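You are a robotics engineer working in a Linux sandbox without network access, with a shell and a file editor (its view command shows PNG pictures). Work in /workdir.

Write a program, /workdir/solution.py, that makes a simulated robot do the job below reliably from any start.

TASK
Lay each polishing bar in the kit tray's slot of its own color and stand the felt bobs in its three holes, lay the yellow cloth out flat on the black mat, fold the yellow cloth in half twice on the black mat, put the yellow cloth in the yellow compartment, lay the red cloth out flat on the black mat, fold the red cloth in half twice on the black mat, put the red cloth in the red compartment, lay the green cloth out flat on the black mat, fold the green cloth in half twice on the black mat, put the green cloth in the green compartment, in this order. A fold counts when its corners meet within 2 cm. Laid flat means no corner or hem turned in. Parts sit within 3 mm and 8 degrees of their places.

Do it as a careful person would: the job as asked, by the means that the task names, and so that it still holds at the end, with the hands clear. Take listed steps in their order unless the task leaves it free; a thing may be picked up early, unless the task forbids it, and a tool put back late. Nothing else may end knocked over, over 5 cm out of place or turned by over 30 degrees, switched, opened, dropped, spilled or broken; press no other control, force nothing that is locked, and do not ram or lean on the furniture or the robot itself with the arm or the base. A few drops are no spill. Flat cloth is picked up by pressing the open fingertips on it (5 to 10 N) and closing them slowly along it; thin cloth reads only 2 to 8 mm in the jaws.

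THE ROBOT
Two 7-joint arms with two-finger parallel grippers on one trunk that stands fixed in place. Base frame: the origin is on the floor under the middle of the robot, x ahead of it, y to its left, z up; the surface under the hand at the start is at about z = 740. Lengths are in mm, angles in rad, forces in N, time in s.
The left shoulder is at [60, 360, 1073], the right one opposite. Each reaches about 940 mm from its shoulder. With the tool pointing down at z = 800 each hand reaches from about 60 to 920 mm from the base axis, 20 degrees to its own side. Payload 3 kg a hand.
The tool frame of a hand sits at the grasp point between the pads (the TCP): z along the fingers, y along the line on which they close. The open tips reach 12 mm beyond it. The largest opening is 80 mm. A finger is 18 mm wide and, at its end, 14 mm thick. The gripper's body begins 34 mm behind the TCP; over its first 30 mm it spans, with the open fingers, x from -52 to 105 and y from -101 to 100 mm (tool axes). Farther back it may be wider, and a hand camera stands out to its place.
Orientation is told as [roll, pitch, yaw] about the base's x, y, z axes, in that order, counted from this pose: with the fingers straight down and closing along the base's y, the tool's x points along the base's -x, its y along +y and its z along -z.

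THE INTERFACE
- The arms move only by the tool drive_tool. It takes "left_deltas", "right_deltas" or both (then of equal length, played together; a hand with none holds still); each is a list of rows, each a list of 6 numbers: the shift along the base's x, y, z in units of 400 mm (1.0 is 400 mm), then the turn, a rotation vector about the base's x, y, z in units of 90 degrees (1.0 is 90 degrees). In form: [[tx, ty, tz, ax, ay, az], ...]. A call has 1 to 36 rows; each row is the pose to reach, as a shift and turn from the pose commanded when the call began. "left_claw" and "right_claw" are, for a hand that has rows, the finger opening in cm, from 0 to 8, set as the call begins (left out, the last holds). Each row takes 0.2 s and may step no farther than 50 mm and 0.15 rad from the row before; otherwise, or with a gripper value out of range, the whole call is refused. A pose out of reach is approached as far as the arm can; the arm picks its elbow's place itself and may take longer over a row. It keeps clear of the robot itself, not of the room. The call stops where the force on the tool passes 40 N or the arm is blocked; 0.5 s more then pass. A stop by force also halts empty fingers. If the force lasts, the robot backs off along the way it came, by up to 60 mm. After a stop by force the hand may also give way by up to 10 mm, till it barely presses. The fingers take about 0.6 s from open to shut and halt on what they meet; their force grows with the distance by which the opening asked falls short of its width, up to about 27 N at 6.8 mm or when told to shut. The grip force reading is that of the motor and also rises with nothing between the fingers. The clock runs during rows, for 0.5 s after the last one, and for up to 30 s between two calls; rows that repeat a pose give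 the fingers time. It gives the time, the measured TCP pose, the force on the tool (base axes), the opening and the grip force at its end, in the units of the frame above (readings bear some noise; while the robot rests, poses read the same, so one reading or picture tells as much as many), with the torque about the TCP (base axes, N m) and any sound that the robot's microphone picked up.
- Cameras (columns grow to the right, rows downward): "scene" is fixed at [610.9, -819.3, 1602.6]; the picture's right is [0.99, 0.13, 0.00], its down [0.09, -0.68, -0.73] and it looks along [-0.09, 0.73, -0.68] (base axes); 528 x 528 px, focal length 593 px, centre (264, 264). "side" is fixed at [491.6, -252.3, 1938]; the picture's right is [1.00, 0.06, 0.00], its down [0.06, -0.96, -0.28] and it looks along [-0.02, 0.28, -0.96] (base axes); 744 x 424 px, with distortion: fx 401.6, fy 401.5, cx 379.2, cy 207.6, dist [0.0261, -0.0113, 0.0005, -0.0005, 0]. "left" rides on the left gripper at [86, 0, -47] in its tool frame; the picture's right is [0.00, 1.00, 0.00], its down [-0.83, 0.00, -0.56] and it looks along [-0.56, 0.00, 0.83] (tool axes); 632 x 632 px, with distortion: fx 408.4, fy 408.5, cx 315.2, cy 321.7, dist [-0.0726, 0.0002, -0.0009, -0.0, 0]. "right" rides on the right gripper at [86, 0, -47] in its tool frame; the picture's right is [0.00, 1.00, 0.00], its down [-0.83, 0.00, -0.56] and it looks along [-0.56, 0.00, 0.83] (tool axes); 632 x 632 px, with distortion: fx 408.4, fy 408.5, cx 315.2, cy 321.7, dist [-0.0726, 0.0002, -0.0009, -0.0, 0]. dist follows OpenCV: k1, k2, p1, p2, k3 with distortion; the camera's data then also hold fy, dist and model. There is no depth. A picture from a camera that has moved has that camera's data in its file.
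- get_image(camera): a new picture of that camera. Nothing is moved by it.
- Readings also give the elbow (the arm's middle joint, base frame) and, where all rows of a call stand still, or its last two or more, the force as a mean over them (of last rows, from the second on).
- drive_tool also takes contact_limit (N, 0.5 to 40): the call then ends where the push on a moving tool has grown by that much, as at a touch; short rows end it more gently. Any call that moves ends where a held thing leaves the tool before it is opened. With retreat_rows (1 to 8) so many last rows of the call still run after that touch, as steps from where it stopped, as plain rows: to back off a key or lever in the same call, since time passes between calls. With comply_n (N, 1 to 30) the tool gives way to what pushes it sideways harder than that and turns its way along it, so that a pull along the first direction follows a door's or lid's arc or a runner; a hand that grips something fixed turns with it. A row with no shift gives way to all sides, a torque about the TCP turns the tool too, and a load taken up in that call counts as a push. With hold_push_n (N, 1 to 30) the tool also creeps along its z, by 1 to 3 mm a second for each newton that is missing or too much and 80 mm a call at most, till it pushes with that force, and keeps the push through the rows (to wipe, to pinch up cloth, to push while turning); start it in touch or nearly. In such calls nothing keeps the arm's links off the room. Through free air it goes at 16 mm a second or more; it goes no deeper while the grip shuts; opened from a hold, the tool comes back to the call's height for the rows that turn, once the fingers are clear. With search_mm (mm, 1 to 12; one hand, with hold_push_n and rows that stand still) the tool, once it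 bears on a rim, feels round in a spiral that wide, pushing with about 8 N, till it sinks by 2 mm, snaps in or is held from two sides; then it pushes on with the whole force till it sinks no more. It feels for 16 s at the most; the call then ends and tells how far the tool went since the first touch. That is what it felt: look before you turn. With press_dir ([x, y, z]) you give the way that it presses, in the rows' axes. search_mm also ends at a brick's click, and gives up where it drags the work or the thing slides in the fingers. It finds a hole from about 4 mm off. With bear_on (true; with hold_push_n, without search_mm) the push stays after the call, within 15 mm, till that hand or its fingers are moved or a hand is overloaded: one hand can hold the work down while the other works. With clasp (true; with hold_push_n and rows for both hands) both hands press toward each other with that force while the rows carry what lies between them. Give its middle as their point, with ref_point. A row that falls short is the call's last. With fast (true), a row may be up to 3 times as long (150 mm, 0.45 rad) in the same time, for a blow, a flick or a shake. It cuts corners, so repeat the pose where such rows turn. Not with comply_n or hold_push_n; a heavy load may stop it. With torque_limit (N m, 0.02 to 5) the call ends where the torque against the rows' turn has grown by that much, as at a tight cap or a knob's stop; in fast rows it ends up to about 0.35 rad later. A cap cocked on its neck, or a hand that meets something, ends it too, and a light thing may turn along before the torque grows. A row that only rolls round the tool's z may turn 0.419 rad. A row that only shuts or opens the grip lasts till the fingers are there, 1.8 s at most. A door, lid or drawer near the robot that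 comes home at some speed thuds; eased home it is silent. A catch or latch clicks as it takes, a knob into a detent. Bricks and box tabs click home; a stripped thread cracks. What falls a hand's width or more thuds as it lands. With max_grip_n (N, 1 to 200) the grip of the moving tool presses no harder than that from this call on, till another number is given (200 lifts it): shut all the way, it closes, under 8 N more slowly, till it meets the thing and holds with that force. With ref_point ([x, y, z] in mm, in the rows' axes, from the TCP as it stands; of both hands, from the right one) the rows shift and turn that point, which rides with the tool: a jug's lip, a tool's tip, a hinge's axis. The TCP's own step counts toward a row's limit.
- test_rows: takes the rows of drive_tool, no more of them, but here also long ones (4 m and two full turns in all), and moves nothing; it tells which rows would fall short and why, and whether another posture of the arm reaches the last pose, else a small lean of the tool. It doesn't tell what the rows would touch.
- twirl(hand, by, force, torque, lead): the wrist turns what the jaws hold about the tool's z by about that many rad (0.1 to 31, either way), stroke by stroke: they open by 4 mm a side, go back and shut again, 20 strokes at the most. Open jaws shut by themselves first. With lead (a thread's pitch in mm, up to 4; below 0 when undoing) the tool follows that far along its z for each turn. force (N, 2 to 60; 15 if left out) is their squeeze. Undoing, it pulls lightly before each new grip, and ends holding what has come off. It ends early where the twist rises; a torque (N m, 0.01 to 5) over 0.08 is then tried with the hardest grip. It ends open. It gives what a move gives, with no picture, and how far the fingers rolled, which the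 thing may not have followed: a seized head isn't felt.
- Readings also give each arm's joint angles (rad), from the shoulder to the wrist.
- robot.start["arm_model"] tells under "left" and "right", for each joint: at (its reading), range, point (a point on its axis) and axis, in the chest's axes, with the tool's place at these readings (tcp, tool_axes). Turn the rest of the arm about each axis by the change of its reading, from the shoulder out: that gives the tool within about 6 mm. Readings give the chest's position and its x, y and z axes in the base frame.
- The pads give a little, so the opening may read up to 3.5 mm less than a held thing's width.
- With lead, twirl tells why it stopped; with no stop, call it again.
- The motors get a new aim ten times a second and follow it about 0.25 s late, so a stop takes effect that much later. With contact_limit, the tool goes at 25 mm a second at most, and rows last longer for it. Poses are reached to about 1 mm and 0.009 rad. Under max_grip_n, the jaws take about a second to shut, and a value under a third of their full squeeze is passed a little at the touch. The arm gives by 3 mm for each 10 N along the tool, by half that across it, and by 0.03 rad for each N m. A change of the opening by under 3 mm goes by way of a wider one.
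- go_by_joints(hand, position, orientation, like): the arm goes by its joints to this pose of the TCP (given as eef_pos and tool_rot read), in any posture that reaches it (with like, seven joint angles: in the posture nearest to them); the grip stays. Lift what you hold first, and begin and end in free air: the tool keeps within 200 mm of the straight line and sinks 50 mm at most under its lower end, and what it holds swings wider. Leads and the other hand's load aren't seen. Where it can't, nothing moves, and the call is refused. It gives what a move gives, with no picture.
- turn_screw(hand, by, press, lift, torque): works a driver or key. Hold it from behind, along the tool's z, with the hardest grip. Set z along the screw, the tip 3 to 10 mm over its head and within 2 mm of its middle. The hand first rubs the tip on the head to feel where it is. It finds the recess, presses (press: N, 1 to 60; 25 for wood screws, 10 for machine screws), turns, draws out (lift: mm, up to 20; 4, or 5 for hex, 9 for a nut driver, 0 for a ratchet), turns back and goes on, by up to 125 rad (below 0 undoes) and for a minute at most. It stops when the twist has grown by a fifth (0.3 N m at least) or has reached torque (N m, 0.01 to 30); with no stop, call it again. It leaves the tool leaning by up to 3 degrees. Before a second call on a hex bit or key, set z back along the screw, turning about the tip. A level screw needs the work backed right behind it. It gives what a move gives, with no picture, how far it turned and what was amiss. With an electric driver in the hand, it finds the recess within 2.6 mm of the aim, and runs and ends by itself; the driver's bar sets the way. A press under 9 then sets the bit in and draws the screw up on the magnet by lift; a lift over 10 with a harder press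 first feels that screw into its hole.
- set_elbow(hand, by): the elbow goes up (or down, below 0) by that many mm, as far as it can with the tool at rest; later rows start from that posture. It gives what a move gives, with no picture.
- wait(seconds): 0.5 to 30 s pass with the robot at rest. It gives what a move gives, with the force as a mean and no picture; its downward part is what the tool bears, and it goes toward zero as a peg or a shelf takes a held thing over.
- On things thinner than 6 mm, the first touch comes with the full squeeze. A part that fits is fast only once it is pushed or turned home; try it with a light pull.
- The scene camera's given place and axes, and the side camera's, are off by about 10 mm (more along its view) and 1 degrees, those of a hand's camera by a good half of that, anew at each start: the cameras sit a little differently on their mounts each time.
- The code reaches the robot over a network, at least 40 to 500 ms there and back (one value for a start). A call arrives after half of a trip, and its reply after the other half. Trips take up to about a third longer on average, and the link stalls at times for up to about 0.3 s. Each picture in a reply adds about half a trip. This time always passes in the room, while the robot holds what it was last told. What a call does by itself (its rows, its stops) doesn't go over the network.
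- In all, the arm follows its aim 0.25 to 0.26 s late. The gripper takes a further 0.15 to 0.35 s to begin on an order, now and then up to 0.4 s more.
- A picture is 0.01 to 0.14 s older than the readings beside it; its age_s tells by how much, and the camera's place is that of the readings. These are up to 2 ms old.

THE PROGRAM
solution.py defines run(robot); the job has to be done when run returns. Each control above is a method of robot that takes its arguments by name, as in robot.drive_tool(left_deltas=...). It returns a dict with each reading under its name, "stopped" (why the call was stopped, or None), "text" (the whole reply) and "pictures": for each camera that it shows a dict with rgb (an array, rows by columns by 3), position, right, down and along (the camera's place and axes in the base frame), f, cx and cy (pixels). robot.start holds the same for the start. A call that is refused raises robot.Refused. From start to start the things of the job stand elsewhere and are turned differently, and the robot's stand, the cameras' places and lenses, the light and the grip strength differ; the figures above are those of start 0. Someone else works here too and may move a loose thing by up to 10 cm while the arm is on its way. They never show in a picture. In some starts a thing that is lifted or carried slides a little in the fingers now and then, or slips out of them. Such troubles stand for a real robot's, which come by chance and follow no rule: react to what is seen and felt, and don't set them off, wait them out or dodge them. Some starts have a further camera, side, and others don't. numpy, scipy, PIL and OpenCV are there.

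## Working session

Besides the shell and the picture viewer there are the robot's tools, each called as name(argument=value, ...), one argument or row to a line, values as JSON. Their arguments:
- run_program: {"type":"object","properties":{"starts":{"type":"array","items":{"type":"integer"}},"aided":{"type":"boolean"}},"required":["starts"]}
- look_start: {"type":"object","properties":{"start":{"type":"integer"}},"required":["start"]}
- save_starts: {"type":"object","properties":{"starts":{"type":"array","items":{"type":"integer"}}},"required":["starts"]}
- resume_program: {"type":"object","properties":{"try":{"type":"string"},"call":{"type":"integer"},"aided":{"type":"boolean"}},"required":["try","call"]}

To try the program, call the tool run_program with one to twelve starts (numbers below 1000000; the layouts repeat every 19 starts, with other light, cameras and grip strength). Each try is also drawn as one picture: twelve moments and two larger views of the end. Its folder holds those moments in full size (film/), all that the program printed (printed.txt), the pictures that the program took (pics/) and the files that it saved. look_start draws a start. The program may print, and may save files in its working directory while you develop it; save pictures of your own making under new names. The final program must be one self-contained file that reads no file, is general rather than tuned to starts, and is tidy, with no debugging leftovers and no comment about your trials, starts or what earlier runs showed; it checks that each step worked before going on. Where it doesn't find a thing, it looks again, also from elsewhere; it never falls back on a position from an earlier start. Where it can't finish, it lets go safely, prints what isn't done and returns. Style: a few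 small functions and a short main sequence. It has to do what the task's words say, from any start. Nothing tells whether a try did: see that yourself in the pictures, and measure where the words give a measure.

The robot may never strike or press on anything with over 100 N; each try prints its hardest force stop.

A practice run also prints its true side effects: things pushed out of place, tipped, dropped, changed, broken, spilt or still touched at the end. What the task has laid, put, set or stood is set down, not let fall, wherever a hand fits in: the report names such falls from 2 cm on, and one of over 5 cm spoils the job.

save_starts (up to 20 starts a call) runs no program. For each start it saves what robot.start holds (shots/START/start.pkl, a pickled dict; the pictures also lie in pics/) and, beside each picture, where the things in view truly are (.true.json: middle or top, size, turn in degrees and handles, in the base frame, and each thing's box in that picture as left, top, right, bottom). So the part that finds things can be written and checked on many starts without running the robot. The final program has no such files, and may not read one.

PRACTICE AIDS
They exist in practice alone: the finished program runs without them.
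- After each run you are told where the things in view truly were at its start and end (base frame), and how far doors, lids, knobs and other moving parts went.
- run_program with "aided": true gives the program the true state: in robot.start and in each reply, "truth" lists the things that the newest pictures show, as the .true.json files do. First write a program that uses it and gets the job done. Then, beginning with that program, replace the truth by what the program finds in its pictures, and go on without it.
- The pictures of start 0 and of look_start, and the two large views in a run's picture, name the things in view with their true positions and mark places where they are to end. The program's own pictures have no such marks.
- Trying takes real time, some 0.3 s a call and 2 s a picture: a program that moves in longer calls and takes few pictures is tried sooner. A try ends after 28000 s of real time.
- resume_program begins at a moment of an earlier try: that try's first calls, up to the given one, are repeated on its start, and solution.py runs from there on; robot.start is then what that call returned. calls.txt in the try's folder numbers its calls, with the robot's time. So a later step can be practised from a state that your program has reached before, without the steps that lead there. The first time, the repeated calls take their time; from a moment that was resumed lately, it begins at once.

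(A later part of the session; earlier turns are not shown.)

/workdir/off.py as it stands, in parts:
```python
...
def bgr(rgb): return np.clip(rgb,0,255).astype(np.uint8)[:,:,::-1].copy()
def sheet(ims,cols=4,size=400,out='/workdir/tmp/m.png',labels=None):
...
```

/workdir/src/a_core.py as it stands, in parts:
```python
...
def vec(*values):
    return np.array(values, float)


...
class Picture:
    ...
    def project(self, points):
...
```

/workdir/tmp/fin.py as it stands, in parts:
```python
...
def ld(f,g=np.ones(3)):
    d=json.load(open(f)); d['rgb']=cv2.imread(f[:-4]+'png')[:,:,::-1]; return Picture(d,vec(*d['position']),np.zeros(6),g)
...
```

```bash
cd /workdir; cat src/d_spread.py
```

```text
# ---------------------------------------------------------------- seeing cloth

CLOTH, LAYER = 243.0, 1.4
MEET = 17.5  # the corners of a fold are to lie no farther apart than this


class Cloth:
    """A cloth's outline as seen from above."""

    def __init__(self, plan, mask):
        self.plan, self.mask = plan, mask
        self.share = mask.sum() * (plan.cell / CLOTH) ** 2
        self.edge = gaussian_filter1d(plan.place(outline(mask)), 1.0, axis=0, mode="wrap")
        self.middle = plan.place(np.argwhere(mask).mean(axis=0)[::-1])

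    def foothold(self, hand, yaws, merit):
        """The place of highest merit where both open fingers stand on the cloth, and the tool's yaw."""
        depth = cv2.distanceTransform(self.mask.astype(np.uint8), cv2.DIST_L2, 5)
        cells = np.argwhere(self.mask)[::5]
        points, options = self.plan.place(cells[:, ::-1]), []
        worth = merit(points) - 3 * np.maximum(overreach(hand, points) + 30, 0)
        for yaw in yaws:
            reach = heading(yaw + PI / 2)[:2] * (PINCH / 2 + 7)
            footing = np.min([map_coordinates(depth, (cells + k * reach).T, order=0) for k in (-1, 0, 1)], axis=0)
            score = worth + 10 * np.minimum(footing - 8, 0)
            options.append((score.max(), points[score.argmax()], yaw))
        return max(options, key=lambda option: option[0])[1:]

    def yaw(self, about):
        return wrap(box_round(self.edge)[3], PI / 2, about)

    def corners(self, ahead):
        """The two corners on the side that faces ahead: the one to the left of that way, and the other."""
        return [self.edge[np.argmax(self.edge @ (ahead + side * np.cross(UP, ahead)))] for side in (1, -1)]

    def quadrangle(self, about):
        """Where the straight lines along the four sides cross, and how far the outline strays from them."""
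        lines = []
        for side in range(4):
            out = heading(self.yaw(about) + side * PI / 2)
            a, b = self.corners(out)
            lines.append(self.rim((a + b) / 2, out, 0.38 * norm(a - b)))
        corners = np.array([at(np.linalg.solve([m[:2], n[:2]], [m @ p, n @ q]), p[2])
                            for (p, m), (q, n) in zip(lines, lines[1:] + lines[:1])])
        stray = np.abs(np.max([(self.edge - p) @ n for p, n in lines], axis=0)).max()
        return corners, max(stray, cdist(corners, self.edge).min(axis=1).max())

    def bluntness(self):
        """The greatest width of a corner just behind its tip."""
        widths = []
        for side in range(4):
            out = heading(self.yaw(0) + PI / 4 + side * PI / 2)
            reach = self.edge @ out
            widths.append(np.ptp(self.edge[reach > reach.max() - 4] @ np.cross(UP, out)))
        log('   blunt', np.array(widths))
        return max(widths)

    def fits(self, about, lengths, widths, slack):
        """Whether it is a neat rectangle whose sides along and across that bearing are within these limits."""
        try:
            corners, stray = self.quadrangle(about)
        except Trouble:
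            return False
        sides = np.linalg.norm(corners - np.roll(corners, -1, axis=0), axis=1)
        log('   QUAD', sides, 'diag', norm(corners[0] - corners[2]), norm(corners[1] - corners[3]), 'stray', float(stray))
        return stray < slack and all(low < side < high for side, (low, high) in zip(sides, (lengths, widths) * 2))

    def is_flat(self):
        return self.fits(0, (234, 255), (234, 255), 9) and self.bluntness() < 17.5

    def is_packet(self, slack):
        """Whether it has the size of a cloth folded twice, and no layer at its sides ends short of the near hem."""
        _, length, width, _ = box_round(self.edge)
        along, across, _ = (self.edge @ spin(UP * self.yaw(0))).T
        hem, half = (across[along < along.min() + depth] for depth in (MEET, CLOTH / 4))
        log('   PACKET %.3f' % self.share, length, width, float(hem.min() - half.min()), float(half.max() - hem.max()))
        return max(108 - width, length - 141, hem.min() - half.min() - 5, half.max() - hem.max() - 5) < slack

    def lies_on(self, mat):
        return np.abs(self.edge - mat)[:, :2].max() < MAT / 2 + 6

    def rim(self, point, out, reach=30):
        """Where the outline that faces out passes point, and the way it faces there."""
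        along = np.cross(UP, out)
        a, b = (self.edge - point) @ along, (self.edge - point) @ out
        near = (np.abs(a) < reach) & (np.abs(b) < 45)
        if near.sum() < reach:
            raise Trouble("the cloth's edge is not where it should be")
        slope, offset = siegelslopes(b[near], a[near])
        return point + offset * out, unit(out - slope * along)


def see_cloth(picture, colour, near, reach=320):
    """The largest piece of this colour round near that is no mere marking, or None."""
    plan = Plan(picture, near, reach)
    mask = opened(~opened(~(coloured(plan.rgb, colour) > 0), 7), 3)
    parts = [part for part in patches(mask, 5000) if opened(part, 25).sum() > 4500]
    return Cloth(plan, parts[0]) if parts else None


def view_mat(rig, mat, colour, hand="right"):
    """The cloth on the mat as this hand sees it."""
    if hand == "right":
        park(rig, "left")
    if abs(rig.state[hand + "_joint angles"][2]) > 0.75:
        park(rig, hand)
    travel(rig, hand, *rig.viewpoint(hand, mat, 400, outward(hand, 0, 0.3)), jaws=80, rest=1)
    cloth = see_cloth(rig.look(hand), colour, mat + 2 * UP)
    if not cloth:
        raise Trouble("the cloth is not on the mat")
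    log('CLOTH %.3f' % cloth.share, *box_round(cloth.edge))
    return cloth


# ---------------------------------------------------------------- handling cloth

PINCH = 48.0  # the jaws' opening before a pinch
TUCK, HIGH_TUCK = -0.06, (0.1, -0.22)  # these leans keep the right hand's camera above the bars, and above the bobs
INSET, TAB = 14.0, 10.0  # a hem is pinched this far from its ends, and so much of it sticks out
NEAREST = 262.0  # the arms get no hem nearer to the robot than this
SKEW = 0.06  # a cloth laid at this angle leaves room for both arms at its near and far hems


def pair(middle, yaw, span, lean=0.0):
    """Poses of the hands side by side, closing along yaw and leaning apart, both alike or each by its own angle."""
    return {hand: (middle + SIDE[hand] * span / 2 * heading(yaw + PI / 2), outward(hand, yaw, -angle))
            for hand, angle in zip(HANDS, np.broadcast_to(lean, 2))}


def stand(axes, opening):
    """How high the TCP is when the lowest edge of a finger touches a level."""
    return np.abs(axes[2]) @ vec(9, opening / 2 + 14, TIP)


def press(rig, hands, force):
    for _ in range(3):
        if not rig.stay(hands, 3, hold_push_n=force):
            return


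def touch(rig, holds, surface, opening, force):
    """Set each hand's fingers down at its (point, axes) and press."""
    def above(height):
        return {hand: [(at(point, surface + stand(axes, opening) + height), axes)] for hand, (point, axes) in holds.items()}

    for hand, [(point, axes)] in sorted(above(11).items(), reverse=True):
        if norm(rig.tcp(hand) - point) > 65:
            travel(rig, hand, point + 60 * UP, axes, point[2] + 60, jaws=opening)
        elif abs(rig.width(hand) - opening) > 20:
            rig.stay([hand], jaws=opening)
    rig.move(above(11), jaws=opening, rest=1)
    if any(norm(rig.tcp(hand) - point) > 8 for hand, [(point, _)] in above(11).items()):
        raise Trouble("the hands do not get to the cloth")
    rig.follow(above(4), step=5, rest=1)
    rig.follow(above(0.5), step=1.5)
    press(rig, holds, force)


def slide(rig, goals, force, step=5):
    """Push the pressing fingers to each hand's (point, axes), taking the cloth along."""
    for _ in range(5):
        ways = {hand: [(at(point, rig.tcp(hand)[2]), axes)] for hand, (point, axes) in goals.items()}
        if not rig.follow(ways, step=step, hold_push_n=force):
            return
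        press(rig, goals, force)


def pinch(rig, holds, surface, force=7):
    """Press open fingers on the cloth at each hand's (point, axes), close them along it and raise them a little."""
    for opening in (PINCH, PINCH + 6, PINCH + 12):
        touch(rig, holds, surface, opening, force)
        for _ in range(3):
            if not rig.stay(holds, jaws=0, hold_push_n=force):
                break
            press(rig, holds, force)
        widths = {hand: rig.width(hand) for hand in holds}
        lift(rig, holds, 10)
        log('PINCH', opening, [(h[0], widths[h], rig.width(h)) for h in holds])
        holds = {hand: pose for hand, pose in holds.items() if widths[hand] < 1.1 or rig.width(hand) < 0.7}
        if not holds:
            return
    raise Trouble("the fingers missed the cloth")


def let_go(rig, hands, sweep=np.zeros(3)):
    """Open the fingers, brush the pinched ridge over, and lift the hands."""
    rig.stay(hands, jaws=40)
    rig.move({hand: [(rig.tcp(hand) + sweep, None), (rig.tcp(hand) + 1.3 * sweep + 20 * UP, None),
                     (rig.tcp(hand) + 1.3 * sweep + 90 * UP, None)] for hand in hands}, step=20)


def held_span(rig):
    return norm((rig.tcp("left") - rig.tcp("right"))[:2])


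def hang(rig, middle, yaw, span, lean=0.0):
    """Lift what both hands hold and carry it, turning as one, until it hangs from middle."""
    left, right = rig.tcp("left"), rig.tcp("right")
    height = max(left[2], right[2], middle[2] - 60)
    first = np.r_[at((left + right) / 2, height), bearing(left - right) - PI / 2, held_span(rig)]
    stations = [pair(row[:3], *row[3:], lean)
                for row in np.linspace(first, np.r_[middle, yaw, span], 2 + int(abs(yaw - first[3]) / 0.3))[1:]]
    rig.move({hand: [(at(rig.tcp(hand), height), None)] + [poses[hand] for poses in stations] for hand in HANDS},
             step=35, ease=True, rest=2)
    if min(map(rig.width, HANDS)) < 0.6:
        raise Trouble("the cloth slipped out of the fingers")


def pull_taut(rig, most):
    """Draw the left hand away until the cloth between the hands is just tight; gives their distance."""
    line = unit(at(rig.tcp("left") - rig.tcp("right"), 0))
    rig.follow({"left": [(rig.tcp("left") + most * line, None)]}, step=2, contact_limit=3)
    return held_span(rig) - 3


def lay(rig, tail, yaw, forward, span, depth, lean=0.0, slack=0.0, lead=0.0, ending=((-18, 48), (14, 18))):
    """Let the cloth hang that deep between the hands and lay it from tail on, forward (1) or backward (-1) along yaw.

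    Over the lead its lower end brushes the mat, so that all layers trail. The ending's stations give the hands' way
    from where the cloth would end, and their height. Gives the way it went.
    """
    ahead = forward * heading(yaw)
    hang(rig, tail - (15 + lead) * ahead + (depth + 75) * UP, yaw, span, lean)
    if slack:
        span = pull_taut(rig, slack)
    way = [(-lead, depth + TIP + lead / 6), (lead, depth + TIP - lead / 3)] + [(depth + on, up) for on, up in ending]
    stations = [pair(tail + along * ahead + up * UP, yaw, span, lean) for along, up in way]
    rig.move({hand: [poses[hand] for poses in stations] for hand in HANDS}, step=20, ease=True)
    return ahead


# ---------------------------------------------------------------- spreading a cloth

HANG_AHEAD, HANG_HEIGHT = 495.0, 530.0  # there, before the robot and above the mat, both wrists turn freely


def watching(hand, apex, turn):
    """The pose from which a hand's camera looks level at a cloth that hangs from apex."""
    axes = outward(hand, -SIDE[hand] * turn, 0.6 - PI / 2)
    return apex - 300 * (unit(at(axes[:, 2], 0)) + UP), axes


def tip_rays(picture, colour, apex):
    """Rays to the three lowest tips in the outline of the cloth that hangs from apex."""
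    parts = patches(opened(coloured(picture.rgb, colour) > 0, 3), 400)
    if not parts:
        raise Trouble("no cloth hangs from the hand")
    axis = picture.project(apex - np.outer(np.arange(40, 260, 20), UP))
    rays = picture.rays(min(map(outline, parts), key=lambda edge: cdist(axis, edge).min(axis=1).mean()))
    facing = unit(at(apex - picture.eye, 0))
    drop = -rays[:, 2] * ((apex - picture.eye) @ facing) / (rays @ facing)
    rays, drop = np.roll(rays, -drop.argmin(), axis=0), gaussian_filter1d(np.roll(drop, -drop.argmin()), 2)
    return rays[sorted(find_peaks(drop, prominence=2)[0], key=lambda i: -drop[i])[:3]]


def lowest_tip(rig, holder, colour):
    """The lowest tip of the hanging cloth on which three pictures from the free hand agree."""
    free, apex, pictures = OTHER[holder], rig.tcp(holder), []
    for turn in (0.45, -0.3, 0.07):
        rig.go(free, *watching(free, apex, turn), jaws=80, rest=1)
        pictures.append(rig.look(free))
    eyes = [picture.eye for picture in pictures]
    tips = [meeting(eyes, rays) for rays in product(*(tip_rays(picture, colour, apex) for picture in pictures))]
    tips = [(point, miss) for point, miss in tips if norm((point - apex)[:2]) < 150 and norm(point - apex) < 370]
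    if not tips:
        raise Trouble("the hanging cloth shows no tip")
    return min(tips, key=lambda tip: tip[0][2] + 6 * tip[1])[0]


def catch(rig, holder, colour):
    """Take the lowest tip of the hanging cloth with the free hand; gives the length between the hands."""
    free, apex = OTHER[holder], rig.tcp(holder)
    aside, level = vec(0, SIDE[free], 0), outward(free, 0, -PI / 2)
    for turn in (0, 1.2, -0.9):
        if turn:
            rig.move({holder: [(apex, outward(holder, SIDE[holder] * turn))], free: [watching(free, apex, 0.45)]}, ease=True)
        goal = lowest_tip(rig, holder, colour) + 12 * UP
        log('TIP', goal - apex)
        rig.go(free, goal + 110 * aside, level, jaws=70, rest=1)
        rig.go(free, goal, step=35)
        rig.stay([free], jaws=0)
        if rig.width(free) > 0.6:
            return norm(goal - apex)
        rig.go(free, goal + 110 * aside, jaws=70)
    raise Trouble("the fingers missed the hanging cloth")


def hand_over(rig, holder, apex, length):
    """Bring the caught tip up to apex and let the holder go."""
    free, mirror, slack = OTHER[holder], vec(1, SIDE[holder], 1), np.clip(0.7 * length, 150, 200)
    rig.move({free: [(apex + mirror * vec(0, -90, -220), outward(free, 0, -0.8)),
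                     (apex + mirror * vec(0, -20, -110), outward(free))],
              holder: [(apex + mirror * vec(0, slack - 120, -80), outward(holder)),
                       (apex + mirror * vec(0, slack - 20, -150), outward(holder, 0, -0.7))]}, ease=True)
    rig.stay([holder], jaws=70)
    rig.move({free: [(apex, outward(free))], holder: [watching(holder, apex, 0.45)]}, ease=True)
    if norm(rig.tcp(free) - apex) > 30:
        raise Trouble("the arm does not get the cloth up")


def find_cloth(rig, hand, colour, near):
    def find(picture, target):
        rig.tray = see_tray(picture, rig.tray.insert) or rig.tray
        return see_cloth(picture, colour, target)

    return survey(rig, hand, near, find, "the cloth")


def pick_from_tray(rig, mat, cloth):
    """Pinch the cloth with the right hand where the fingers are clear of the tray's walls."""
    def room(points):
        offsets = (points[:, None] - list(rig.tray.floors.values())) @ spin(UP * rig.tray.yaw)
        return -((offsets[..., :2] / vec(11, 19)) ** 4).sum(axis=2).min(axis=1)

    point, yaw = cloth.foothold("right", [rig.tray.yaw + PI / 2], room)
    travel(rig, "right", at(point, rig.tray.insert[2] + 40), tool(yaw), jaws=PINCH, rest=1)
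    pinch(rig, {"right": (point, tool(yaw))}, feel_down(rig, "right", at(point, mat[2] + TIP), None) - TIP)


def pick_cloth(rig, mat, colour):
    """Find the cloth and pinch it, if it can be, near its rim and away from the tray and the shoulder; gives the hand."""
    def merit(points):
        room = 3 * np.minimum(rig.tray.distance(points), 70) + 0.25 * np.minimum(overreach("left", points), -290)
        return cdist(points, [cloth.middle])[:, 0] + room

    cloth = find_cloth(rig, "left", colour, mat + vec(90, 200, 10))
    if rig.tray.distance(cloth.middle) < 0:
        pick_from_tray(rig, mat, find_cloth(rig, "right", colour, cloth.middle))
        return "right"
    point, yaw = cloth.foothold("left", np.linspace(-1.2, 0.9, 8), merit)
    pinch(rig, {"left": (point, tool(yaw))}, mat[2])
    return "left"


def take_diagonal(rig, mat, colour, holder):
    """Pass the cloth from hand to hand until they hold opposite corners; gives the distance between these."""
    apex, free = vec(HANG_AHEAD, mat[1] - 30, mat[2] + HANG_HEIGHT), OTHER[holder]
    rig.move({holder: [(at(rig.tcp(holder), mat[2] + 340), None), (apex, outward(holder))],
              free: [watching(free, apex, 0.45)]}, ease=True)
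    length = catch(rig, holder, colour)
    for _ in range(4):
        hand_over(rig, holder, apex, length)
        holder = OTHER[holder]
        length = catch(rig, holder, colour)
        log('LEN', length)
        if length > 258:
            break
    return length + 15


def lay_triangle(rig, mat, colour, holder):
    """Lay the cloth doubled along its diagonal, the right hand keeping its corner; gives it as it lies."""
    for _ in range(3):
        span = take_diagonal(rig, mat, colour, holder)
        middle, holder = vec(max(mat[0] + 100, 578), mat[1] + span / 2 - 125, mat[2]), "right"
        rig.move({hand: [pose] for hand, pose in pair(middle + 330 * UP, 0, span).items()}, ease=True)
        let_go(rig, ["left"], 20 * lay(rig, middle - vec(12, 0, 0), 0, -1, span, 178))
        cloth = view_mat(rig, mat, colour, "left")
        if cloth.share > 0.42:
            return cloth
    raise Trouble("the cloth stays rolled up")


def open_up(rig, mat, cloth):
    """Take the upper tip of the triangle with the left hand and lay the cloth as a square."""
    held = at(rig.tcp("right"), mat[2] + 2)
    tip = max(cloth.edge, key=lambda p: p[0] - 0.5 * abs(norm(p - held) - 235))
    hem = unit(held - tip)
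    inward = np.cross(UP, hem) * np.sign(np.cross(UP, hem) @ (cloth.middle - tip))
    pinch(rig, {"left": (tip + 36 * inward + 20 * hem, outward("left", wrap(bearing(inward), PI)))}, mat[2])
    lay(rig, mat + vec(143, -10, 0), 0, -1, 208, 200, slack=30, ending=((0, 48), (18, 24)))
    let_go(rig, HANDS)


def hem_holds(ends, inside):
    """Poses of the hands at a hem's left and right ends, shifted that far ahead."""
    yaw, span = bearing(ends[0] - ends[1]) - PI / 2, norm(ends[0] - ends[1]) - 2 * INSET
    if span < CLOTH / 2:
        raise Trouble("the hem is too short for both hands")
    return pair(sum(ends) / 2 + inside * heading(yaw), yaw, span, TUCK)


def spot(mat, ahead=0.0):
    """A point on the line along which a cloth is laid out."""
    return mat + vec(0, -4, 0) + ahead * heading(SKEW)


def lay_anew(rig, mat, cloth):
    """Lift the cloth by its far hem and lay it down forward; this hem ends folded under."""
    pinch(rig, hem_holds(cloth.corners(heading(cloth.yaw(0))), -TAB - PINCH / 2), mat[2])
    depth, drag = CLOTH - TAB - PINCH, 50
    ahead = lay(rig, spot(mat, MAT / 2 - depth - drag), SKEW, 1, held_span(rig) - 4, depth, HIGH_TUCK, slack=24,
                ending=((drag - 32, 48), (drag, 19)))
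    let_go(rig, HANDS, 22 * ahead)


def draw(rig, mat, cloth):
    """Press the near corners with shut fingers and draw them to the mat's near edge; this unrolls the far hem."""
    inside, force, reach = 18, 5, min(MAT / 2 - 7, mat[0] - NEAREST)
    touch(rig, hem_holds(cloth.corners(-heading(cloth.yaw(0)))[::-1], inside), mat[2], 4, force)
    slide(rig, pair(spot(mat, inside - reach), SKEW, held_span(rig) + 3, TUCK), force)
    lift(rig, HANDS, 40)


def lay_flat(rig, mat, colour):
    """Spread the cloth on the mat; gives it as it lies."""
    open_up(rig, mat, lay_triangle(rig, mat, colour, pick_cloth(rig, mat, colour)))
    cloth = view_mat(rig, mat, colour)
    for _ in range(2):
        if cloth.share < 0.55:
            break
        lay_anew(rig, mat, cloth)
        cloth = view_mat(rig, mat, colour)
        if cloth.share < 0.75:
            continue
        draw(rig, mat, cloth)
        cloth = view_mat(rig, mat, colour)
        log('   BL', cloth.bluntness(), np.abs(cloth.edge - mat)[:, :2].max())
        if cloth.is_flat() and cloth.lies_on(mat):
            log('FLAT!')
            return cloth
        if cloth.share > 0.97 and cloth.bluntness() > 20:
            raise Trouble("a corner is turned in")
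    raise Trouble("the cloth does not lie flat")
```

```bash
cd /workdir; cat src/b_mat.py src/c_parts.py; cat tmp/fin.py tmp/fz.py tmp/cc.py; cat off.py
```

```text
# ---------------------------------------------------------------- the mat and the cameras

MAT, MAT_THICK = 300.0, 3.0
EDGE_BLUR = 0.8  # a dark thing looks smaller than it is, and so this much farther away
CALIBRATION_VIEWS = ((0.0, 0.3, 400), (1.3, -0.05, 400), (2.3, 0.25, 370), (3.2, 0.6, 340))  # yaw, pitch, distance


def rest_pose(hand):
    return vec(430, SIDE[hand] * 430, 1060), outward(hand)


def rough_mat(picture, z):
    """Middle and bearing of the dark square of the mat's size, or None."""
    plan = Plan(picture, at(picture.eye + picture.axes[:, 2] * (picture.eye[2] - z), z), 450, 2.0)
    grey = cv2.GaussianBlur(plan.rgb.max(axis=2), (0, 0), 1)
    for level in np.percentile(grey[plan.seen], [20, 30, 40, 15, 50, 10]):
        for part in patches(opened(plan.seen & (grey < 1.25 * level), 11), 0.75 * (MAT / 2) ** 2):
            middle, length, width, yaw = box_round(plan.place(outline(part)))
            if max(abs(length - MAT), abs(width - MAT)) < 20:
                return middle, wrap(yaw, PI / 2)
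    return None


def mat_edge(picture, middle, bearing_out):
    """Two pixels on the side of the mat that faces that way, or None."""
    out, along = heading(bearing_out), heading(bearing_out + PI / 2)
    across, places = np.arange(-40, 40, 0.25), np.linspace(-0.42, 0.42, 41) * MAT
    points = middle + np.outer(places, along)[:, None] + np.outer(across + MAT / 2, out)
    grey = np.mean([picture.sample(points + along * shift).mean(axis=2) for shift in (-2, 0, 2)], axis=0)
    light = gaussian_filter1d(grey, 4, axis=1) > 1.25 * np.median(grey[:, :40], axis=1, keepdims=True)
    slope, columns = gaussian_filter1d(grey, 3, axis=1, order=1) ** 3, np.arange(len(across))
    best = (slope * (np.abs(columns - light.argmax(axis=1)[:, None]) < 10)).argmax(axis=1)
    weight = np.maximum(slope, 1e-9) * (np.abs(columns - best[:, None]) <= 6)
    edge = weight @ across / weight.sum(axis=1)
    rise, offset = siegelslopes(edge, places)
    good = light.any(axis=1) & (np.abs(edge - offset - rise * places) < 0.4)
    if good.sum() < 18:
        return None
    ends = places[good][[0, -1]]
    line = np.polyval(np.polyfit(places[good], edge[good], 1), ends)
    return picture.project(middle + np.outer(ends, along) + np.outer(line + MAT / 2, out))


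def fit_mounts(pictures, middle, yaw):
    """Each camera's offset on its mount and the mat's pose that agree with all pictures."""
    spread, shake = np.repeat([5, 0.01], 3), 0.001
    views = [(index, picture) for index, hand in enumerate(HANDS) for picture in pictures[hand]]
    edges = [[mat_edge(picture, middle, yaw + side * PI / 2) for side in range(4)] for _, picture in views]

    def misfit(x):
        mounts, shakes, errors = x[4:16].reshape(2, 6) * spread, x[16:].reshape(-1, 3) * shake, []
        for (index, picture), own, sides in zip(views, shakes, edges):
            picture.remount(mounts[index] + np.r_[0, 0, 0, own])
            for side, pixels in enumerate(sides):
                out = heading(x[3] / 100 + side * PI / 2)
                foot_shows = (picture.eye - middle) @ out > MAT / 2
                if pixels is not None:
                    errors.extend((picture.on_plane(pixels, x[2] - MAT_THICK * foot_shows) - x[:3]) @ out - MAT / 2)
        return np.r_[errors, 0.15 * x[4:]]

    first = np.r_[middle, yaw * 100, np.zeros(12 + 3 * len(views))]
    fit = least_squares(misfit, least_squares(misfit, first).x, loss="soft_l1", f_scale=0.4)
    errors = np.abs(fit.fun[:4 - len(first)])
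    if len(errors) < 6 * len(views) or np.median(errors) > 0.4:
        raise Trouble("the cameras do not agree on the mat")
    return dict(zip(HANDS, fit.x[4:16].reshape(2, 6) * spread)), fit.x[:3], fit.x[3] / 100


def find_mat(rig):
    for y in (180, 330, 30):
        rig.go("left", *rig.viewpoint("left", vec(480, y, 743), 480, tool(0, 0.45)), jaws=80, rest=1)
        found = rough_mat(rig.look("left"), 743)
        if found:
            return found
    raise Trouble("the mat is not in sight")


def calibrate(rig):
    """Find the mat, and from several views of it where the cameras sit and how they tint."""
    rig.move({hand: [(at(rig.tcp(hand), 1060), None), rest_pose(hand)] for hand in HANDS}, jaws=80)
    middle, yaw = find_mat(rig)
    pictures = {hand: [] for hand in HANDS}
    for hand in HANDS:
        for turn, pitch, distance in CALIBRATION_VIEWS:
            rig.go(hand, *rig.viewpoint(hand, middle, distance, tool(-SIDE[hand] * turn, pitch)), rest=2)
            pictures[hand].append(rig.look(hand))
        rig.go(hand, *rest_pose(hand))
        tint = np.median([np.median(Plan(p, middle, 100, 4.0).rgb, axis=(0, 1)) for p in pictures[hand]], axis=0)
        rig.gains[hand] = tint.mean() / tint
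    rig.mount, middle, _ = fit_mounts(pictures, middle, yaw)
    return middle + EDGE_BLUR * UP


# ---------------------------------------------------------------- getting about

REST_JOINTS = vec(-0.1, -0.5, 0, 2.6, 0, 1.1, -1.7)
SURVEY = ((0, 0, 380, 0), (-110, 0, 380, 2.9), (0, 0, 480, 0), (-60, 170, 450, 0), (-60, -170, 450, 0),
          (-200, 0, 450, 0), (-200, 250, 450, 0), (-100, -400, 450, 0))  # dx, dy, distance, yaw


def overreach(hand, point):
    """How far beyond the easy reach of an upright tool a point on the table lies."""
    return np.linalg.norm(point[..., :2] - vec(60, SIDE[hand] * 360), axis=-1) - 780


def park(rig, hand):
    """Send a hand to its rest and untwist its arm."""
    point, axes = rest_pose(hand)
    if norm(rig.tcp(hand) - point) > 10:
        rig.move({hand: [(at(rig.tcp(hand), max(rig.tcp(hand)[2], 900)), None), (point, axes)]})
    if np.abs(rig.state[hand + "_joint angles"] - REST_JOINTS).max() > 0.7:
        try:
            rig.state = rig.robot.go_by_joints(hand=hand, position=point.tolist(),
                                               orientation=[0, 0, -SIDE[hand] * PI / 2], like=REST_JOINTS.tolist())
        except rig.robot.Refused:
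            print(f"the {hand} arm stays as it is bent")


def travel(rig, hand, point, axes, clear=890, **options):
    """Go there by way of a height that clears everything on the table, turning the way that the wrist can."""
    here, way = rig.tcp(hand), []
    if norm((point - here)[:2]) > 30:
        way = [(at(end, clear), turned) for end, turned in ((here, None), (point, axes)) if end[2] < clear]
    if np.ptp([wrap(bearing(-a[:, 0]), about=-SIDE[hand] * PI / 2) for a in (rig.axes(hand), axes)]) > 2.8:
        way.insert(int(here[2] < clear), (at((here + point) / 2, max(clear, (here[2] + point[2]) / 2)), outward(hand)))
    rig.move({hand: way + [(point, axes)]}, **options)


def lift(rig, hands, height):
    """Raise the hands, also where leaving the surface jolts them."""
    goals = {hand: [(rig.tcp(hand) + height * UP, None)] for hand in hands}
    for _ in range(3):
        if not rig.follow(goals, step=20):
            return


def feel_down(rig, hand, point, axes, force=3):
    """Lower the hand toward point until it touches something; gives the height reached."""
    rig.follow({hand: [(point, axes)]}, contact_limit=force, step=5)
    return rig.tcp(hand)[2]


def survey(rig, hand, near, find, what):
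    """Look for something from one place after another; find takes the picture and the point looked at."""
    park(rig, OTHER[hand])
    for dx, dy, distance, yaw in SURVEY:
        target = near + vec(dx, dy, 0)
        axes = tool(-SIDE[hand] * yaw, np.interp(target[0], [520, 720], [0.45, 0.1]))
        travel(rig, hand, *rig.viewpoint(hand, target, distance, axes), rest=1)
        found = find(rig.look(hand), target)
        if found:
            return found
    raise Trouble(f"{what} is not in sight")


# ---------------------------------------------------------------- bars and bobs

# face: length, width and slack of the top as seen; levels: its likely heights; grip: the TCP's depth below it;
# sink: how deep the part goes into its seat; play: how far the top of a seated one may lie off the middle
Kind = namedtuple("Kind", "hand face levels width height grip sink play")
BAR = Kind("left", (89, 27, 5), (24, 52), 28.0, 24.0, -2.0, 11.0, 2.9)
BOB = Kind("right", (16.5, 16, 3.2), (58, 82), 18.0, 52.0, 14.0, 20.0, 5.0)
FALLEN_BOB = BOB._replace(face=(21, 13.5, 5), levels=(16, 44))
BAR_COLOURS = ("brown", "white", "blue")
TRAY_HEIGHT, TRAY_FLOOR = 34.0, 6.0
SLOT_PITCH, MARK_TO_SLOT, CELL = 52.0, 63.0, 166.0
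CELLS = {"yellow": (-1, 0), "red": (-1, -1), "green": (0, -1)}  # counted from the cell with the slots


class Tray:
    """The kit tray, known from the coloured mark before each slot in a picture."""

    def __init__(self, picture, marks):
        self.picture, self.marks = picture, marks
        self.yaw = wrap(box_round(np.array(list(marks.values())))[3] + PI / 2, PI)
        ahead, across, row = heading(self.yaw), heading(self.yaw + PI / 2), np.mean(list(marks.values()), axis=0)
        self.insert = row + MARK_TO_SLOT * ahead
        self.seats = {colour: self.insert + across * SLOT_PITCH * round((mark - row) @ across / SLOT_PITCH)
                      for colour, mark in marks.items()}
        self.seats.update({hole: self.insert + MARK_TO_SLOT * ahead + across * SLOT_PITCH * (hole - 1) for hole in range(3)})
        self.floors = {colour: self.insert + CELL * (i * ahead + j * across) + (TRAY_FLOOR - TRAY_HEIGHT) * UP
                       for colour, (i, j) in CELLS.items()}

    def offset(self, point):
        return (point - self.insert) @ spin(UP * self.yaw)

    def distance(self, points):
        """How far outside the tray's outline points lie."""
        return np.abs(self.offset(points)[..., :2] + CELL / 2).max(axis=-1) - CELL - 5

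    def filled(self, kind, seat):
        """Whether the picture shows a part's top where that of a seated one belongs."""
        top = self.seats[seat] + (kind.height - kind.sink) * UP
        found = faces(Plan(self.picture, top, 70, 0.6), seat if kind is BAR else "white", *kind.face)
        log('  FILLED', seat, *[middle - top for middle, _ in found])
        return any(norm(middle - top) < kind.play for middle, _ in found)


def see_tray(picture, near):
    plan = Plan(picture, near, 200, 0.6)
    for marks in product(*([middle for middle, _ in faces(plan, colour, 25, 21, 3.5)] for colour in BAR_COLOURS)):
        gaps = sorted(norm(a - b) for a, b in combinations(marks, 2))
        if np.allclose(gaps, vec(1, 1, 2) * SLOT_PITCH, atol=2.5):
            return Tray(picture, dict(zip(BAR_COLOURS, marks)))
    return None


def find_tray(rig, hand, mat):
    rig.tray = survey(rig, hand, mat + vec(110, -250, TRAY_HEIGHT - MAT_THICK), see_tray, "the tray")
    return rig.tray


def locate(rig, kinds, colour, near, wanted, what):
    """Kind, top and bearing of the wanted parts, placed in space by two pictures; near is a point on the table."""
    hand = kinds[0].hand

    def find(first, target):
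        rig.go(hand, rig.tcp(hand) - vec(0, SIDE[hand] * 130, 0), rest=1)
        second, found = rig.look(hand), []
        for kind, level in ((kind, level) for kind in kinds for level in kind.levels):
            tops = (faces(Plan(p, at(target, near[2] + level), 250, 0.8), colour, *kind.face) for p in (first, second))
            for (a, yaw), (b, other_yaw) in product(*tops):
                top, miss = meeting([first.eye, second.eye], [unit(a - first.eye), unit(b - second.eye)])
                if abs(top[2] - a[2]) < 7 and level == kind.levels[0]:
                    top = (a + b) / 2
                if miss < 2.5 and abs(top[2] - a[2]) < 16 and wanted(kind, top):
                    log('  SEEN', what, kind.face[0], top, a, b, miss)
                    found.append((kind, top, (yaw + wrap(other_yaw, PI, yaw)) / 2))
        return found

    return survey(rig, hand, near + vec(0, SIDE[hand] * 65, kinds[0].levels[0]), find, what)


def grasp(rig, hand, point, yaw, opening, shortfall=5):
    """Lower the open fingers to point and shut them if they get there, leaning no more than the reach asks for."""
    axes = tool(yaw, -np.clip(overreach(hand, point) / 170, 0, 0.4) * np.sign(np.cos(yaw)))
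    travel(rig, hand, point + 44 * UP, axes, point[2] + 80, jaws=opening, rest=1)
    for height in (38, 32):  # short, slow moves take up the play of the arm
        rig.go(hand, point + height * UP, axes, step=3)
    reached = feel_down(rig, hand, point, axes, 5) < point[2] + shortfall
    if reached:
        rig.go(hand, rig.tcp(hand) + UP * bool(rig.state["stopped"]), jaws=0)
    if not reached or rig.width(hand) < 3:
        release(rig, hand, opening)
    return reached and rig.width(hand) < opening - 2


def release(rig, hand, opening):
    rig.stay([hand], jaws=opening)
    lift(rig, [hand], 70)


def set_down(rig, hand, point, axes, opening):
    """Carry what the hand holds to where the TCP is about at point, and let go when it touches."""
    travel(rig, hand, point + 24 * UP, axes, step=35, rest=2)
    feel_down(rig, hand, point - 10 * UP, axes, 4)
    release(rig, hand, opening)


def lower_into(rig, kind, place, axes):
    """Lower the held part, whose foot is about at the rim when the TCP is at place, and feel it in to its full depth."""
    hand, beside = kind.hand, place + 140 / kind.width * axes[:, 1]
    for spiral in (4, 7, 12):
        rig.move({hand: [(at(rig.tcp(hand), max(rig.tcp(hand)[2], place[2] + 22)), None), (beside + 22 * UP, axes)]},
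                 step=25, rest=1)
        rim = feel_down(rig, hand, beside - 12 * UP, axes, 2.5)
        if rig.width(hand) < kind.width - 6:
            raise Trouble("the part slipped out of the fingers")
        rig.move({hand: [(at(beside, rim + 4), axes), (at(place, rim + 4), axes)]}, step=5, rest=1)
        peek(rig, 'HELD')
        if feel_down(rig, hand, at(place, rim - kind.sink - 6), axes) > rim - kind.sink + 2:
            log('  sunk', rim - place[2], rim - rig.tcp(hand)[2])
            rig.stay([hand], 2, hold_push_n=10, search_mm=spiral, press_dir=[0, 0, -1])
        log('  DEPTH', spiral, rim - place[2], at(place, rim) - rig.tcp(hand))
        if rig.tcp(hand)[2] < rim - kind.sink + 3:
            return
    raise Trouble("the part does not go in")


def seat_part(rig, mat, tray, kind, top, yaw, seat):
    """Take the held part, whose top and bearing are these, to its seat; one that does not go in is set on the mat."""
    hand, first_axes = kind.hand, rig.axes(kind.hand)
    grip = (rig.tcp(hand) - top) @ spin(UP * yaw) + kind.height * UP
    try:
        lift(rig, [hand], kind.sink + 40)
        over = tray.insert + vec(-8, 0, grip[2] + 42)
        rig.go(hand, over, spin(UP * (tray.yaw - yaw)) @ first_axes, step=35, ease=True, rest=1)
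        tray = see_tray(rig.look(hand), tray.insert) or find_tray(rig, hand, mat)
        place, axes = tray.seats[seat] + spin(UP * tray.yaw) @ grip, spin(UP * (tray.yaw - yaw)) @ first_axes
        rig.go(hand, place + 42 * UP, axes, step=35)
        lower_into(rig, kind, place, axes)
    except Trouble:
        if rig.width(hand) > kind.width - 6:
            set_down(rig, hand, mat + vec(80, 0, grip[2]), spin(-UP * yaw) @ first_axes, kind.width + 9)
        raise
    release(rig, hand, kind.width + 8)
    peek(rig, 'RESULT')
    if not find_tray(rig, hand, mat).filled(kind, seat):
        raise Trouble("the part is not in its place")


def roll_over(rig, mat):
    """Set the bar, held on its side, on the mat and roll it onto its broad face with a fingertip."""
    top = mat + vec(80, 0, BAR.width)
    set_down(rig, "left", top + 3 * UP, tool(), BAR.width + 9)
    rig.go("left", top + vec(0, 10, TIP + 6), tool(), jaws=0, rest=1)
    rig.stay(["left"], 3, hold_push_n=4)
    rig.follow({"left": [(rig.tcp("left") + vec(0, 30, 0), None)]}, step=3, hold_push_n=4)
    lift(rig, ["left"], 60)


def lay_bar(rig, mat, colour):
    tray = find_tray(rig, "left", mat)

    def no_slot_floor(_, top):
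        return top[2] > tray.insert[2] or max(abs(tray.offset(top)[:2])) > CELL / 2

    _, top, yaw = locate(rig, [BAR], colour, mat + vec(220, -90, -MAT_THICK), no_slot_floor, f"the {colour} bar")[0]
    grips = (top + along * heading(yaw) - BAR.grip * UP for along in (0, -18, 18))
    if not any(grasp(rig, "left", point, wrap(yaw, PI), BAR.width + 8) for point in grips):
        raise Trouble("the fingers missed the bar")
    if rig.width("left") < BAR.width - 3:
        roll_over(rig, mat)
        raise Trouble("the bar lay on its side")
    seat_part(rig, mat, tray, BAR, top, wrap(yaw, PI), colour)


def take_standing(rig, mat, top, others):
    """Grip a standing bob with the fingers clear of its neighbours and the hand clear of the wall; gives the yaw."""
    def room(yaw):
        fingers = [top + side * 20 * heading(yaw + PI / 2) for side in (1, -1)]
        return min([28] + [norm(finger - other) for finger in fingers for other in others]) - abs(yaw)

    yaws = [yaw for yaw in (0.35, -0.35, 0.7, -0.7) if top[0] + 52 * np.cos(yaw) + 101 * abs(np.sin(yaw)) < mat[0] + 410]
    yaw = max([0.0] + yaws, key=room)
    if not grasp(rig, "right", top - BOB.grip * UP, yaw, BOB.width + 8):
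        raise Trouble("the fingers missed the bob")
    return yaw


def fetch_fallen(rig, mat, top, yaw):
    """Lay a fallen bob on the mat, held across its head, across its shank or end to end, wherever the fingers fit."""
    for along, turn, opening in ((0, 0, 28), (25, 0, 20), (-25, 0, 20), (14, PI / 2, 66), (-14, PI / 2, 66)):
        if grasp(rig, "right", top + along * heading(yaw) - 9 * UP, wrap(yaw + turn, PI, 0.45), opening, 14):
            log('  FALLEN', along, turn, rig.width('right'))
            return set_down(rig, "right", mat + TIP * UP, tool(turn), opening)
    raise Trouble("the fingers missed the fallen bob")


def lying_bob(rig, mat):
    """Middle, length and head's direction of the bob on the mat; one that stands on its head is tipped over first."""
    for _ in range(3):
        travel(rig, "left", *rig.viewpoint("left", mat, 280, outward("left", 0, 0.55)), jaws=80, rest=1)
        plan = Plan(rig.look("left"), mat + BOB.width / 2 * UP, 125, 0.5)
        grey = cv2.GaussianBlur(plan.rgb.mean(axis=2), (0, 0), 1.5)
        for part in patches(grey > 1.6 * np.median(grey), 600)[:1]:
            middle, length, _, yaw = box_round(plan.place(outline(part)))
            heavy = plan.place(np.argwhere(part).mean(axis=0)[::-1]) - middle
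            log('  LYING', middle, length, yaw, heavy)
            if abs(length - BOB.height) < 8:
                return middle, length, heading(yaw) * np.sign(heavy @ heading(yaw))
            shank = at(middle, mat[2] + TIP + 34)
            travel(rig, "left", shank + vec(0, 30, 0), outward("left"), jaws=0, rest=1)
            rig.go("left", shank - vec(0, 20, 0), step=5)
    raise Trouble("no bob lies on the mat")


def set_upright(rig, mat):
    """Take the bob that lies on the mat by its shank and pass it to the right hand upright; gives its top."""
    park(rig, "right")
    middle, length, head = lying_bob(rig, mat)
    if not grasp(rig, "left", middle - 18 * head, wrap(bearing(head), about=-1.1), 24, 9):
        raise Trouble("the fingers missed the bob on the mat")
    top = (middle + (length / 2 - 1) * head - rig.tcp("left")) @ rig.axes("left")
    lift(rig, ["left"], 120)
    rig.move({"left": [(mat + 170 * UP, outward("left")), (mat + 200 * UP, outward("left", 0, -PI / 2))]}, rest=2)
    top = rig.tcp("left") + rig.axes("left") @ (top * vec(1, 0, 1))
    rig.move({"right": [(top + vec(0, -120, 90), outward("right")), (top + 40 * UP, None)]}, jaws=36, rest=2)
    peek(rig, 'PASS')
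    feel_down(rig, "right", top - BOB.grip * UP, None, 5)
    rig.stay(["right"], jaws=0)
    rig.stay(["left"], jaws=30)
    rig.go("left", rig.tcp("left") + vec(0, 120, 0))
    park(rig, "left")
    return top


def stand_bob(rig, mat, hole):
    tray, table = find_tray(rig, "right", mat), mat[2] - MAT_THICK
    placed = [tray.seats[other] for other in range(3) if tray.filled(BOB, other)]
    if any(seat is tray.seats[hole] for seat in placed):
        return

    def loose(kind, top):
        upright = top[2] > table + (76 if tray.distance(top) < 0 else 48)
        return upright == (kind is BOB) and all(norm((top - p)[:2]) > 13 for p in placed + [tray.marks["white"]])

    bobs = locate(rig, [BOB, FALLEN_BOB], "white", at(mat + vec(270, -240, 0), table), loose, "a felt bob")
    kind, top, yaw = min(bobs, key=lambda bob: (bob[0] is BOB, bob[1][0]))
    if kind is BOB:
        yaw = take_standing(rig, mat, top, [other for _, other, _ in bobs if other is not top])
    else:
        fetch_fallen(rig, mat, top, yaw)
        top, yaw = set_upright(rig, mat), PI / 2
    seat_part(rig, mat, tray, BOB, top, yaw, hole)
# pictures of the successful attempt of each cloth in clean runs
from off import *
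import off; off.log=lambda *a:0
import sys,re,json
def ld(f,g=np.ones(3)):
    d=json.load(open(f)); d['rgb']=cv2.imread(f[:-4]+'png')[:,:,::-1]; return Picture(d,vec(*d['position']),np.zeros(6),g)
def runs(run):
  for d in sorted(glob.glob(f'runs/{run}_start*'),key=lambda f:int(f.split('start')[1])):
    if 'is packed' not in open(d+'/printed.txt').read(): continue
    s=int(d.split('start')[1]); sh={15:vec(-50,50,0),17:vec(50,50,0)}.get(s%19,vec(0,0,0)); mat=vec(480,130,744)+sh
    cells={c:vec(x,y,751)+sh for c,x,y in(('yellow',427,-122),('red',427,-288),('green',593,-288))}
    F=sorted(glob.glob(d+'/pics/*_right.json'),key=lambda f:int(os.path.basename(f).split('_')[0])); tops=[]; close=None; out={}; g=None
    for f in F:
        j=json.load(open(f)); e,a=vec(*j['position']),vec(*j['along']); t=e+a*(747-e[2])/a[2]; dist=norm(t-e)
        if norm(t-mat)<25 and abs(dist-400)<15 and abs(j['right'][0])>.98: tops.append(f)
        if norm(t-mat)<25 and g is None: tint=np.median(Plan(ld(f),mat,100,4.).rgb,axis=(0,1)); g=tint.mean()/tint
        if abs(dist-200)<15 and abs(j['right'][1]-.707)<.05:
            if norm(t-mat)<110: close=f; fresh=True
            else:
                c=min(cells,key=lambda c:norm(t+vec(40,40,0)-cells[c]))
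                if fresh: out[c]=[tops[-3],tops[-2],close,f]
                out[c][3]=f; fresh=False
    for c in out: yield s,c,mat,cells[c],[ld(f,g) for f in out[c]]
def grey(rgb):
    g0=rgb.max(axis=2); med=np.median(g0[g0>np.percentile(g0,40)]); return cv2.cvtColor(np.clip((g0/med-.5)*380,0,255).astype(np.uint8),cv2.COLOR_GRAY2BGR)
if __name__=='__main__':
  ims=[];lab=[]; mode=sys.argv[2]
  for s,c,mat,cell,P in runs(sys.argv[1]):
    if mode in'01': im=bgr(Plan(P[int(mode)],mat,165).rgb*1.2)
    elif mode=='e': im=bgr(Plan(P[3],cell,90,.6).rgb*1.15)
    else:
        p=P[int(mode)]; cl=see_packet(p,c,cell if mode=='3' else mat+vec(10,10,3)); ahead,left=heading(cl.yaw(0)),heading(cl.yaw(0)+PI/2); k=cl.corners(-ahead)[0]
        pl=Plan(p,k+20*(ahead+left),30,.25); im=grey(pl.rgb); q=(k-pl.corner)/pl.cell; cv2.circle(im,(int(q[1]),int(q[0])),80,(0,200,0),1)
    ims.append(im[::-1,::-1].copy()); lab.append(f'{s}{c[0]}')
  sheet(ims,9,int(sys.argv[3]),labels=lab,out=f'tmp/m{mode}.png')
import sys; sys.path.insert(0,'tmp')
from fin import *
np.seterr(all='ignore')
ims=[[] for _ in range(4)];lab=[]
for s,c,mat,cell,P in runs(sys.argv[1]):
    if f'{s}{c[0]}' not in sys.argv: continue
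    cl=see_cloth(P[1],c,mat); lab.append(f'{s}{c[0]}')
    for i,k in enumerate(cl.corners(-heading(cl.yaw(FOLD_YAW)))):
        ims[i].append(grey(Plan(P[1],k+18*unit(cl.middle-k),35,.25).rgb)[::-1,::-1].copy())
    for i in (2,3):
        p=P[i]; cl=see_packet(p,c,cell if i==3 else mat+vec(10,10,3)); ahead,left=heading(cl.yaw(0)),heading(cl.yaw(0)+PI/2); k=cl.corners(-ahead)[0]
        pl=Plan(p,k+16*(ahead+left),28,.2); g=pl.rgb.max(axis=2); im=cv2.cvtColor(np.clip((g/np.percentile(g,70))**1.5*200,0,255).astype(np.uint8),cv2.COLOR_GRAY2BGR); q=(k-pl.corner)/pl.cell; cv2.circle(im,(int(q[1]),int(q[0])),100,(0,200,0),1)
        ims[i].append(im[::-1,::-1].copy())
sheet(sum(ims,[]),len(lab),220,labels=lab*4)
# corner zooms of check_corners pictures with the detected hems
from off import *
import off; off.log=lambda *a:0
import sys,re
def nm(im): return np.clip(im*(235/np.percentile(im,99)),0,255).astype(np.uint8)
def cases(run):
  for f in sorted(glob.glob(f'runs/{run}_start*/log.txt'),key=lambda f:(f[5:8],int(re.search(r'start(\d+)',f)[1]))):
    L=open(f).read().split('\n'); d=f[:-8]; s=re.search(r'start(\d+)',f)[1]
    for i,l in enumerate(L):
        if l.startswith(('CLOTH','STOWED')): mid=vec(*eval(l.split()[2]))
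        m=re.match(r'  pic (\d+) \w+ (.*check_corners)',l)
        if m and L[i+1].startswith('GAP') and 'next_step' not in m[2]:
            p=load(f'{d}/s{int(m[1]):03d}.pkl'); col=max(CELLS,key=lambda c:(coloured(Plan(p,mid,30,2).rgb,c)>0).sum())
            yield f'{f[6:8]}/{s}:{m[1]}',p,col,mid,float(L[i+1].split()[1]),m[2]
if __name__=='__main__':
  ims=[];lab=[]
  for name,p,col,mid,g,who in cases(sys.argv[1]):
    if not re.search(sys.argv[2],who): continue
    c=see_packet(p,col,mid); ahead,left=heading(c.yaw(0)),heading(c.yaw(0)+PI/2); k=c.corners(-ahead)[0]
    pl=Plan(p,k+22*(ahead+left),32,.25); g0=pl.rgb.max(axis=2); med=np.median(g0[g0>np.percentile(g0,40)]); im=cv2.cvtColor(np.clip((g0/med-.6)*480,0,255).astype(np.uint8),cv2.COLOR_GRAY2BGR)
    for along,out in ((left,-ahead),(ahead,-left)):
        r,o=c.rim(k+30*along,out,22); ins=hem_insets(p,r,o,15)
        for a,b in list(zip(np.arange(-15,15,.5),ins))[::4]:
            q=(r+a*np.cross(UP,o)-b*o-pl.corner)/pl.cell; cv2.circle(im,(int(q[1]),int(q[0])),1,(0,0,255),-1)
    q=(k-pl.corner)/pl.cell; cv2.circle(im,(int(q[1]),int(q[0])),80,(0,200,0),1)
    ims.append(im[::-1,::-1].copy()); lab.append(f'{name} G{g:.0f}')
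  sheet(ims,int(sys.argv[3]),int(sys.argv[4]),labels=lab)
"""offline helpers"""
import glob, pickle, os
exec(''.join(open(f).read() for f in sorted(glob.glob('/workdir/src/[a-y]_*.py'))),globals())
def log(*a): print(*[np.round(x,1) if isinstance(x,np.ndarray) else x for x in a])
def load(path,mount=None,gains=None):
    d=pickle.load(open(path,'rb'))
    if d['rgb'].ndim<3: d['rgb']=cv2.imdecode(d['rgb'],1)
    st=d['state']; h=d['cam']; place=vec(*st[h+'_eef_pos'])+tool(*st[h+'_tool_rot'][::-1])@d.get('place',vec(86,0,-47)) if h in HANDS else vec(*d['position'])
    p=Picture(d,place,d.get('mount',np.zeros(6)) if mount is None else mount,d.get('gains',np.ones(3)) if gains is None else gains); p.d=d; p.path=path
    return p
def pics(run,who=None):
    out=[]
    for f in sorted(glob.glob(f'/workdir/runs/{run}/s[0-9]*.pkl')):
        d=pickle.load(open(f,'rb'))
        if who is None or who in d.get('who',''): out.append(load(f))
    return out
def bgr(rgb): return np.clip(rgb,0,255).astype(np.uint8)[:,:,::-1].copy()
def sheet(ims,cols=4,size=400,out='/workdir/tmp/m.png',labels=None):
    o=[]
    for i,im in enumerate(ims):
        h,w=im.shape[:2]; s=size/max(h,w); im=cv2.resize(im,(int(w*s),int(h*s)),interpolation=cv2.INTER_AREA if s<1 else cv2.INTER_CUBIC)
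        c=np.zeros((size,size,3),np.uint8); c[:im.shape[0],:im.shape[1]]=im
        if labels: cv2.putText(c,str(labels[i]),(3,14),0,.5,(255,0,255),1)
        o.append(c)
    while len(o)%cols: o.append(o[0]*0)
    cv2.imwrite(out,np.vstack([np.hstack(o[i:i+cols]) for i in range(0,len(o),cols)]))

def hsv(rgb):
    hue, saturation, value = cv2.split(cv2.cvtColor(cv2.GaussianBlur(rgb, (0, 0), 0.8), cv2.COLOR_RGB2HSV))
    return np.where(hue > 240, hue - 360, hue), saturation, value
```

```bash
cd /workdir; cat runs/032_start83/printed.txt | head -20; ls runs/032_start83/pics | grep png | tr '\n' ' '; wc -l runs/032_start83/calls.txt; head -5 runs/032_start83/calls.txt | cut -c1-250; grep -n get_image runs/032_start83/calls.txt | tail -28 | cut -c1-100
```

```text
laying the brown bar: done
laying the white bar: done
laying the blue bar: done
standing bob 1: done
standing bob 2: stopped in row 1 (right hand): the held thing left the tool; the commanded pose is now the measured one
standing bob 2: the fingers missed the fallen bob
standing bob 2: the fingers missed the fallen bob
standing bob 2: the fingers missed the fallen bob
standing bob 2: the fingers missed the fallen bob
standing bob 2: the fingers missed the fallen bob
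not done: standing bob 2, standing bob 3, packing the yellow cloth, packing the red cloth, packing the green cloth
000_left.png 000_right.png 000_scene.png 000_side.png 004_left.png 006_left.png 009_left.png 011_left.png 014_left.png 018_right.png 020_right.png 023_right.png 025_right.png 029_left.png 032_left.png 034_left.png 045_left.png 058_left.png 060_left.png 063_left.png 065_left.png 075_left.png 087_left.png 090_left.png 092_left.png 094_left.png 104_left.png 115_left.png 119_right.png 121_right.png 123_right.png 132_right.png 144_right.png 146_right.png 148_right.png 151_right.png 166_right.png 169_right.png 171_right.png 211_right.png 213_right.png 215_right.png 255_right.png 257_right.png 259_right.png 300_right.png 302_right.png 304_right.png 343_right.png 345_right.png 347_right.png 347 runs/032_start83/calls.txt
1 3.1 s drive_tool
2 6.6 s drive_tool
3 7.0 s get_image
4 9.1 s drive_tool
5 9.5 s get_image
71:71 160.9 s get_image
73:73 164.3 s get_image
75:75 166.5 s get_image
83:83 182.1 s get_image
93:93 199.2 s get_image
96:96 207.3 s get_image
98:98 210.2 s get_image
100:100 212.4 s get_image
108:108 228.1 s get_image
118:118 261.4 s get_image
120:120 263.9 s get_image
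122:122 266.7 s get_image
124:124 269.1 s get_image
138:138 296.1 s get_image
140:140 299.1 s get_image
142:142 301.3 s get_image
179:179 361.9 s get_image
181:181 364.8 s get_image
183:183 367.0 s get_image
220:220 427.2 s get_image
222:222 429.9 s get_image
224:224 432.3 s get_image
262:262 495.2 s get_image
264:264 498.0 s get_image
266:266 500.4 s get_image
303:303 560.2 s get_image
305:305 563.0 s get_image
307:307 565.4 s get_image
```

```bash
cd /workdir; cat > tmp/b83.py <<'E'
import sys; sys.path.insert(0,'tmp')
from fin import *
ims=[];lab=[]
for n in (146,148,166,169,171,213,215,259,304,347):
    p=ld(f'runs/032_start83/pics/{n:03d}_right.json'); u,v=p.project(vec(701,-238,750)).astype(int)
    ims.append(bgr(p.rgb[max(v-70,0):v+70,max(u-70,0):u+70])); lab.append(f'{n} {np.round(p.eye).astype(int)}')
sheet(ims,5,300,labels=lab)
E
./py tmp/b83.py; sed -n 125,180p runs/032_start83/calls.txt | cut -c1-110 | grep -v 'drive_tool$'
```

```text
138 296.1 s get_image
140 299.1 s get_image
142 301.3 s get_image
179 361.9 s get_image
```

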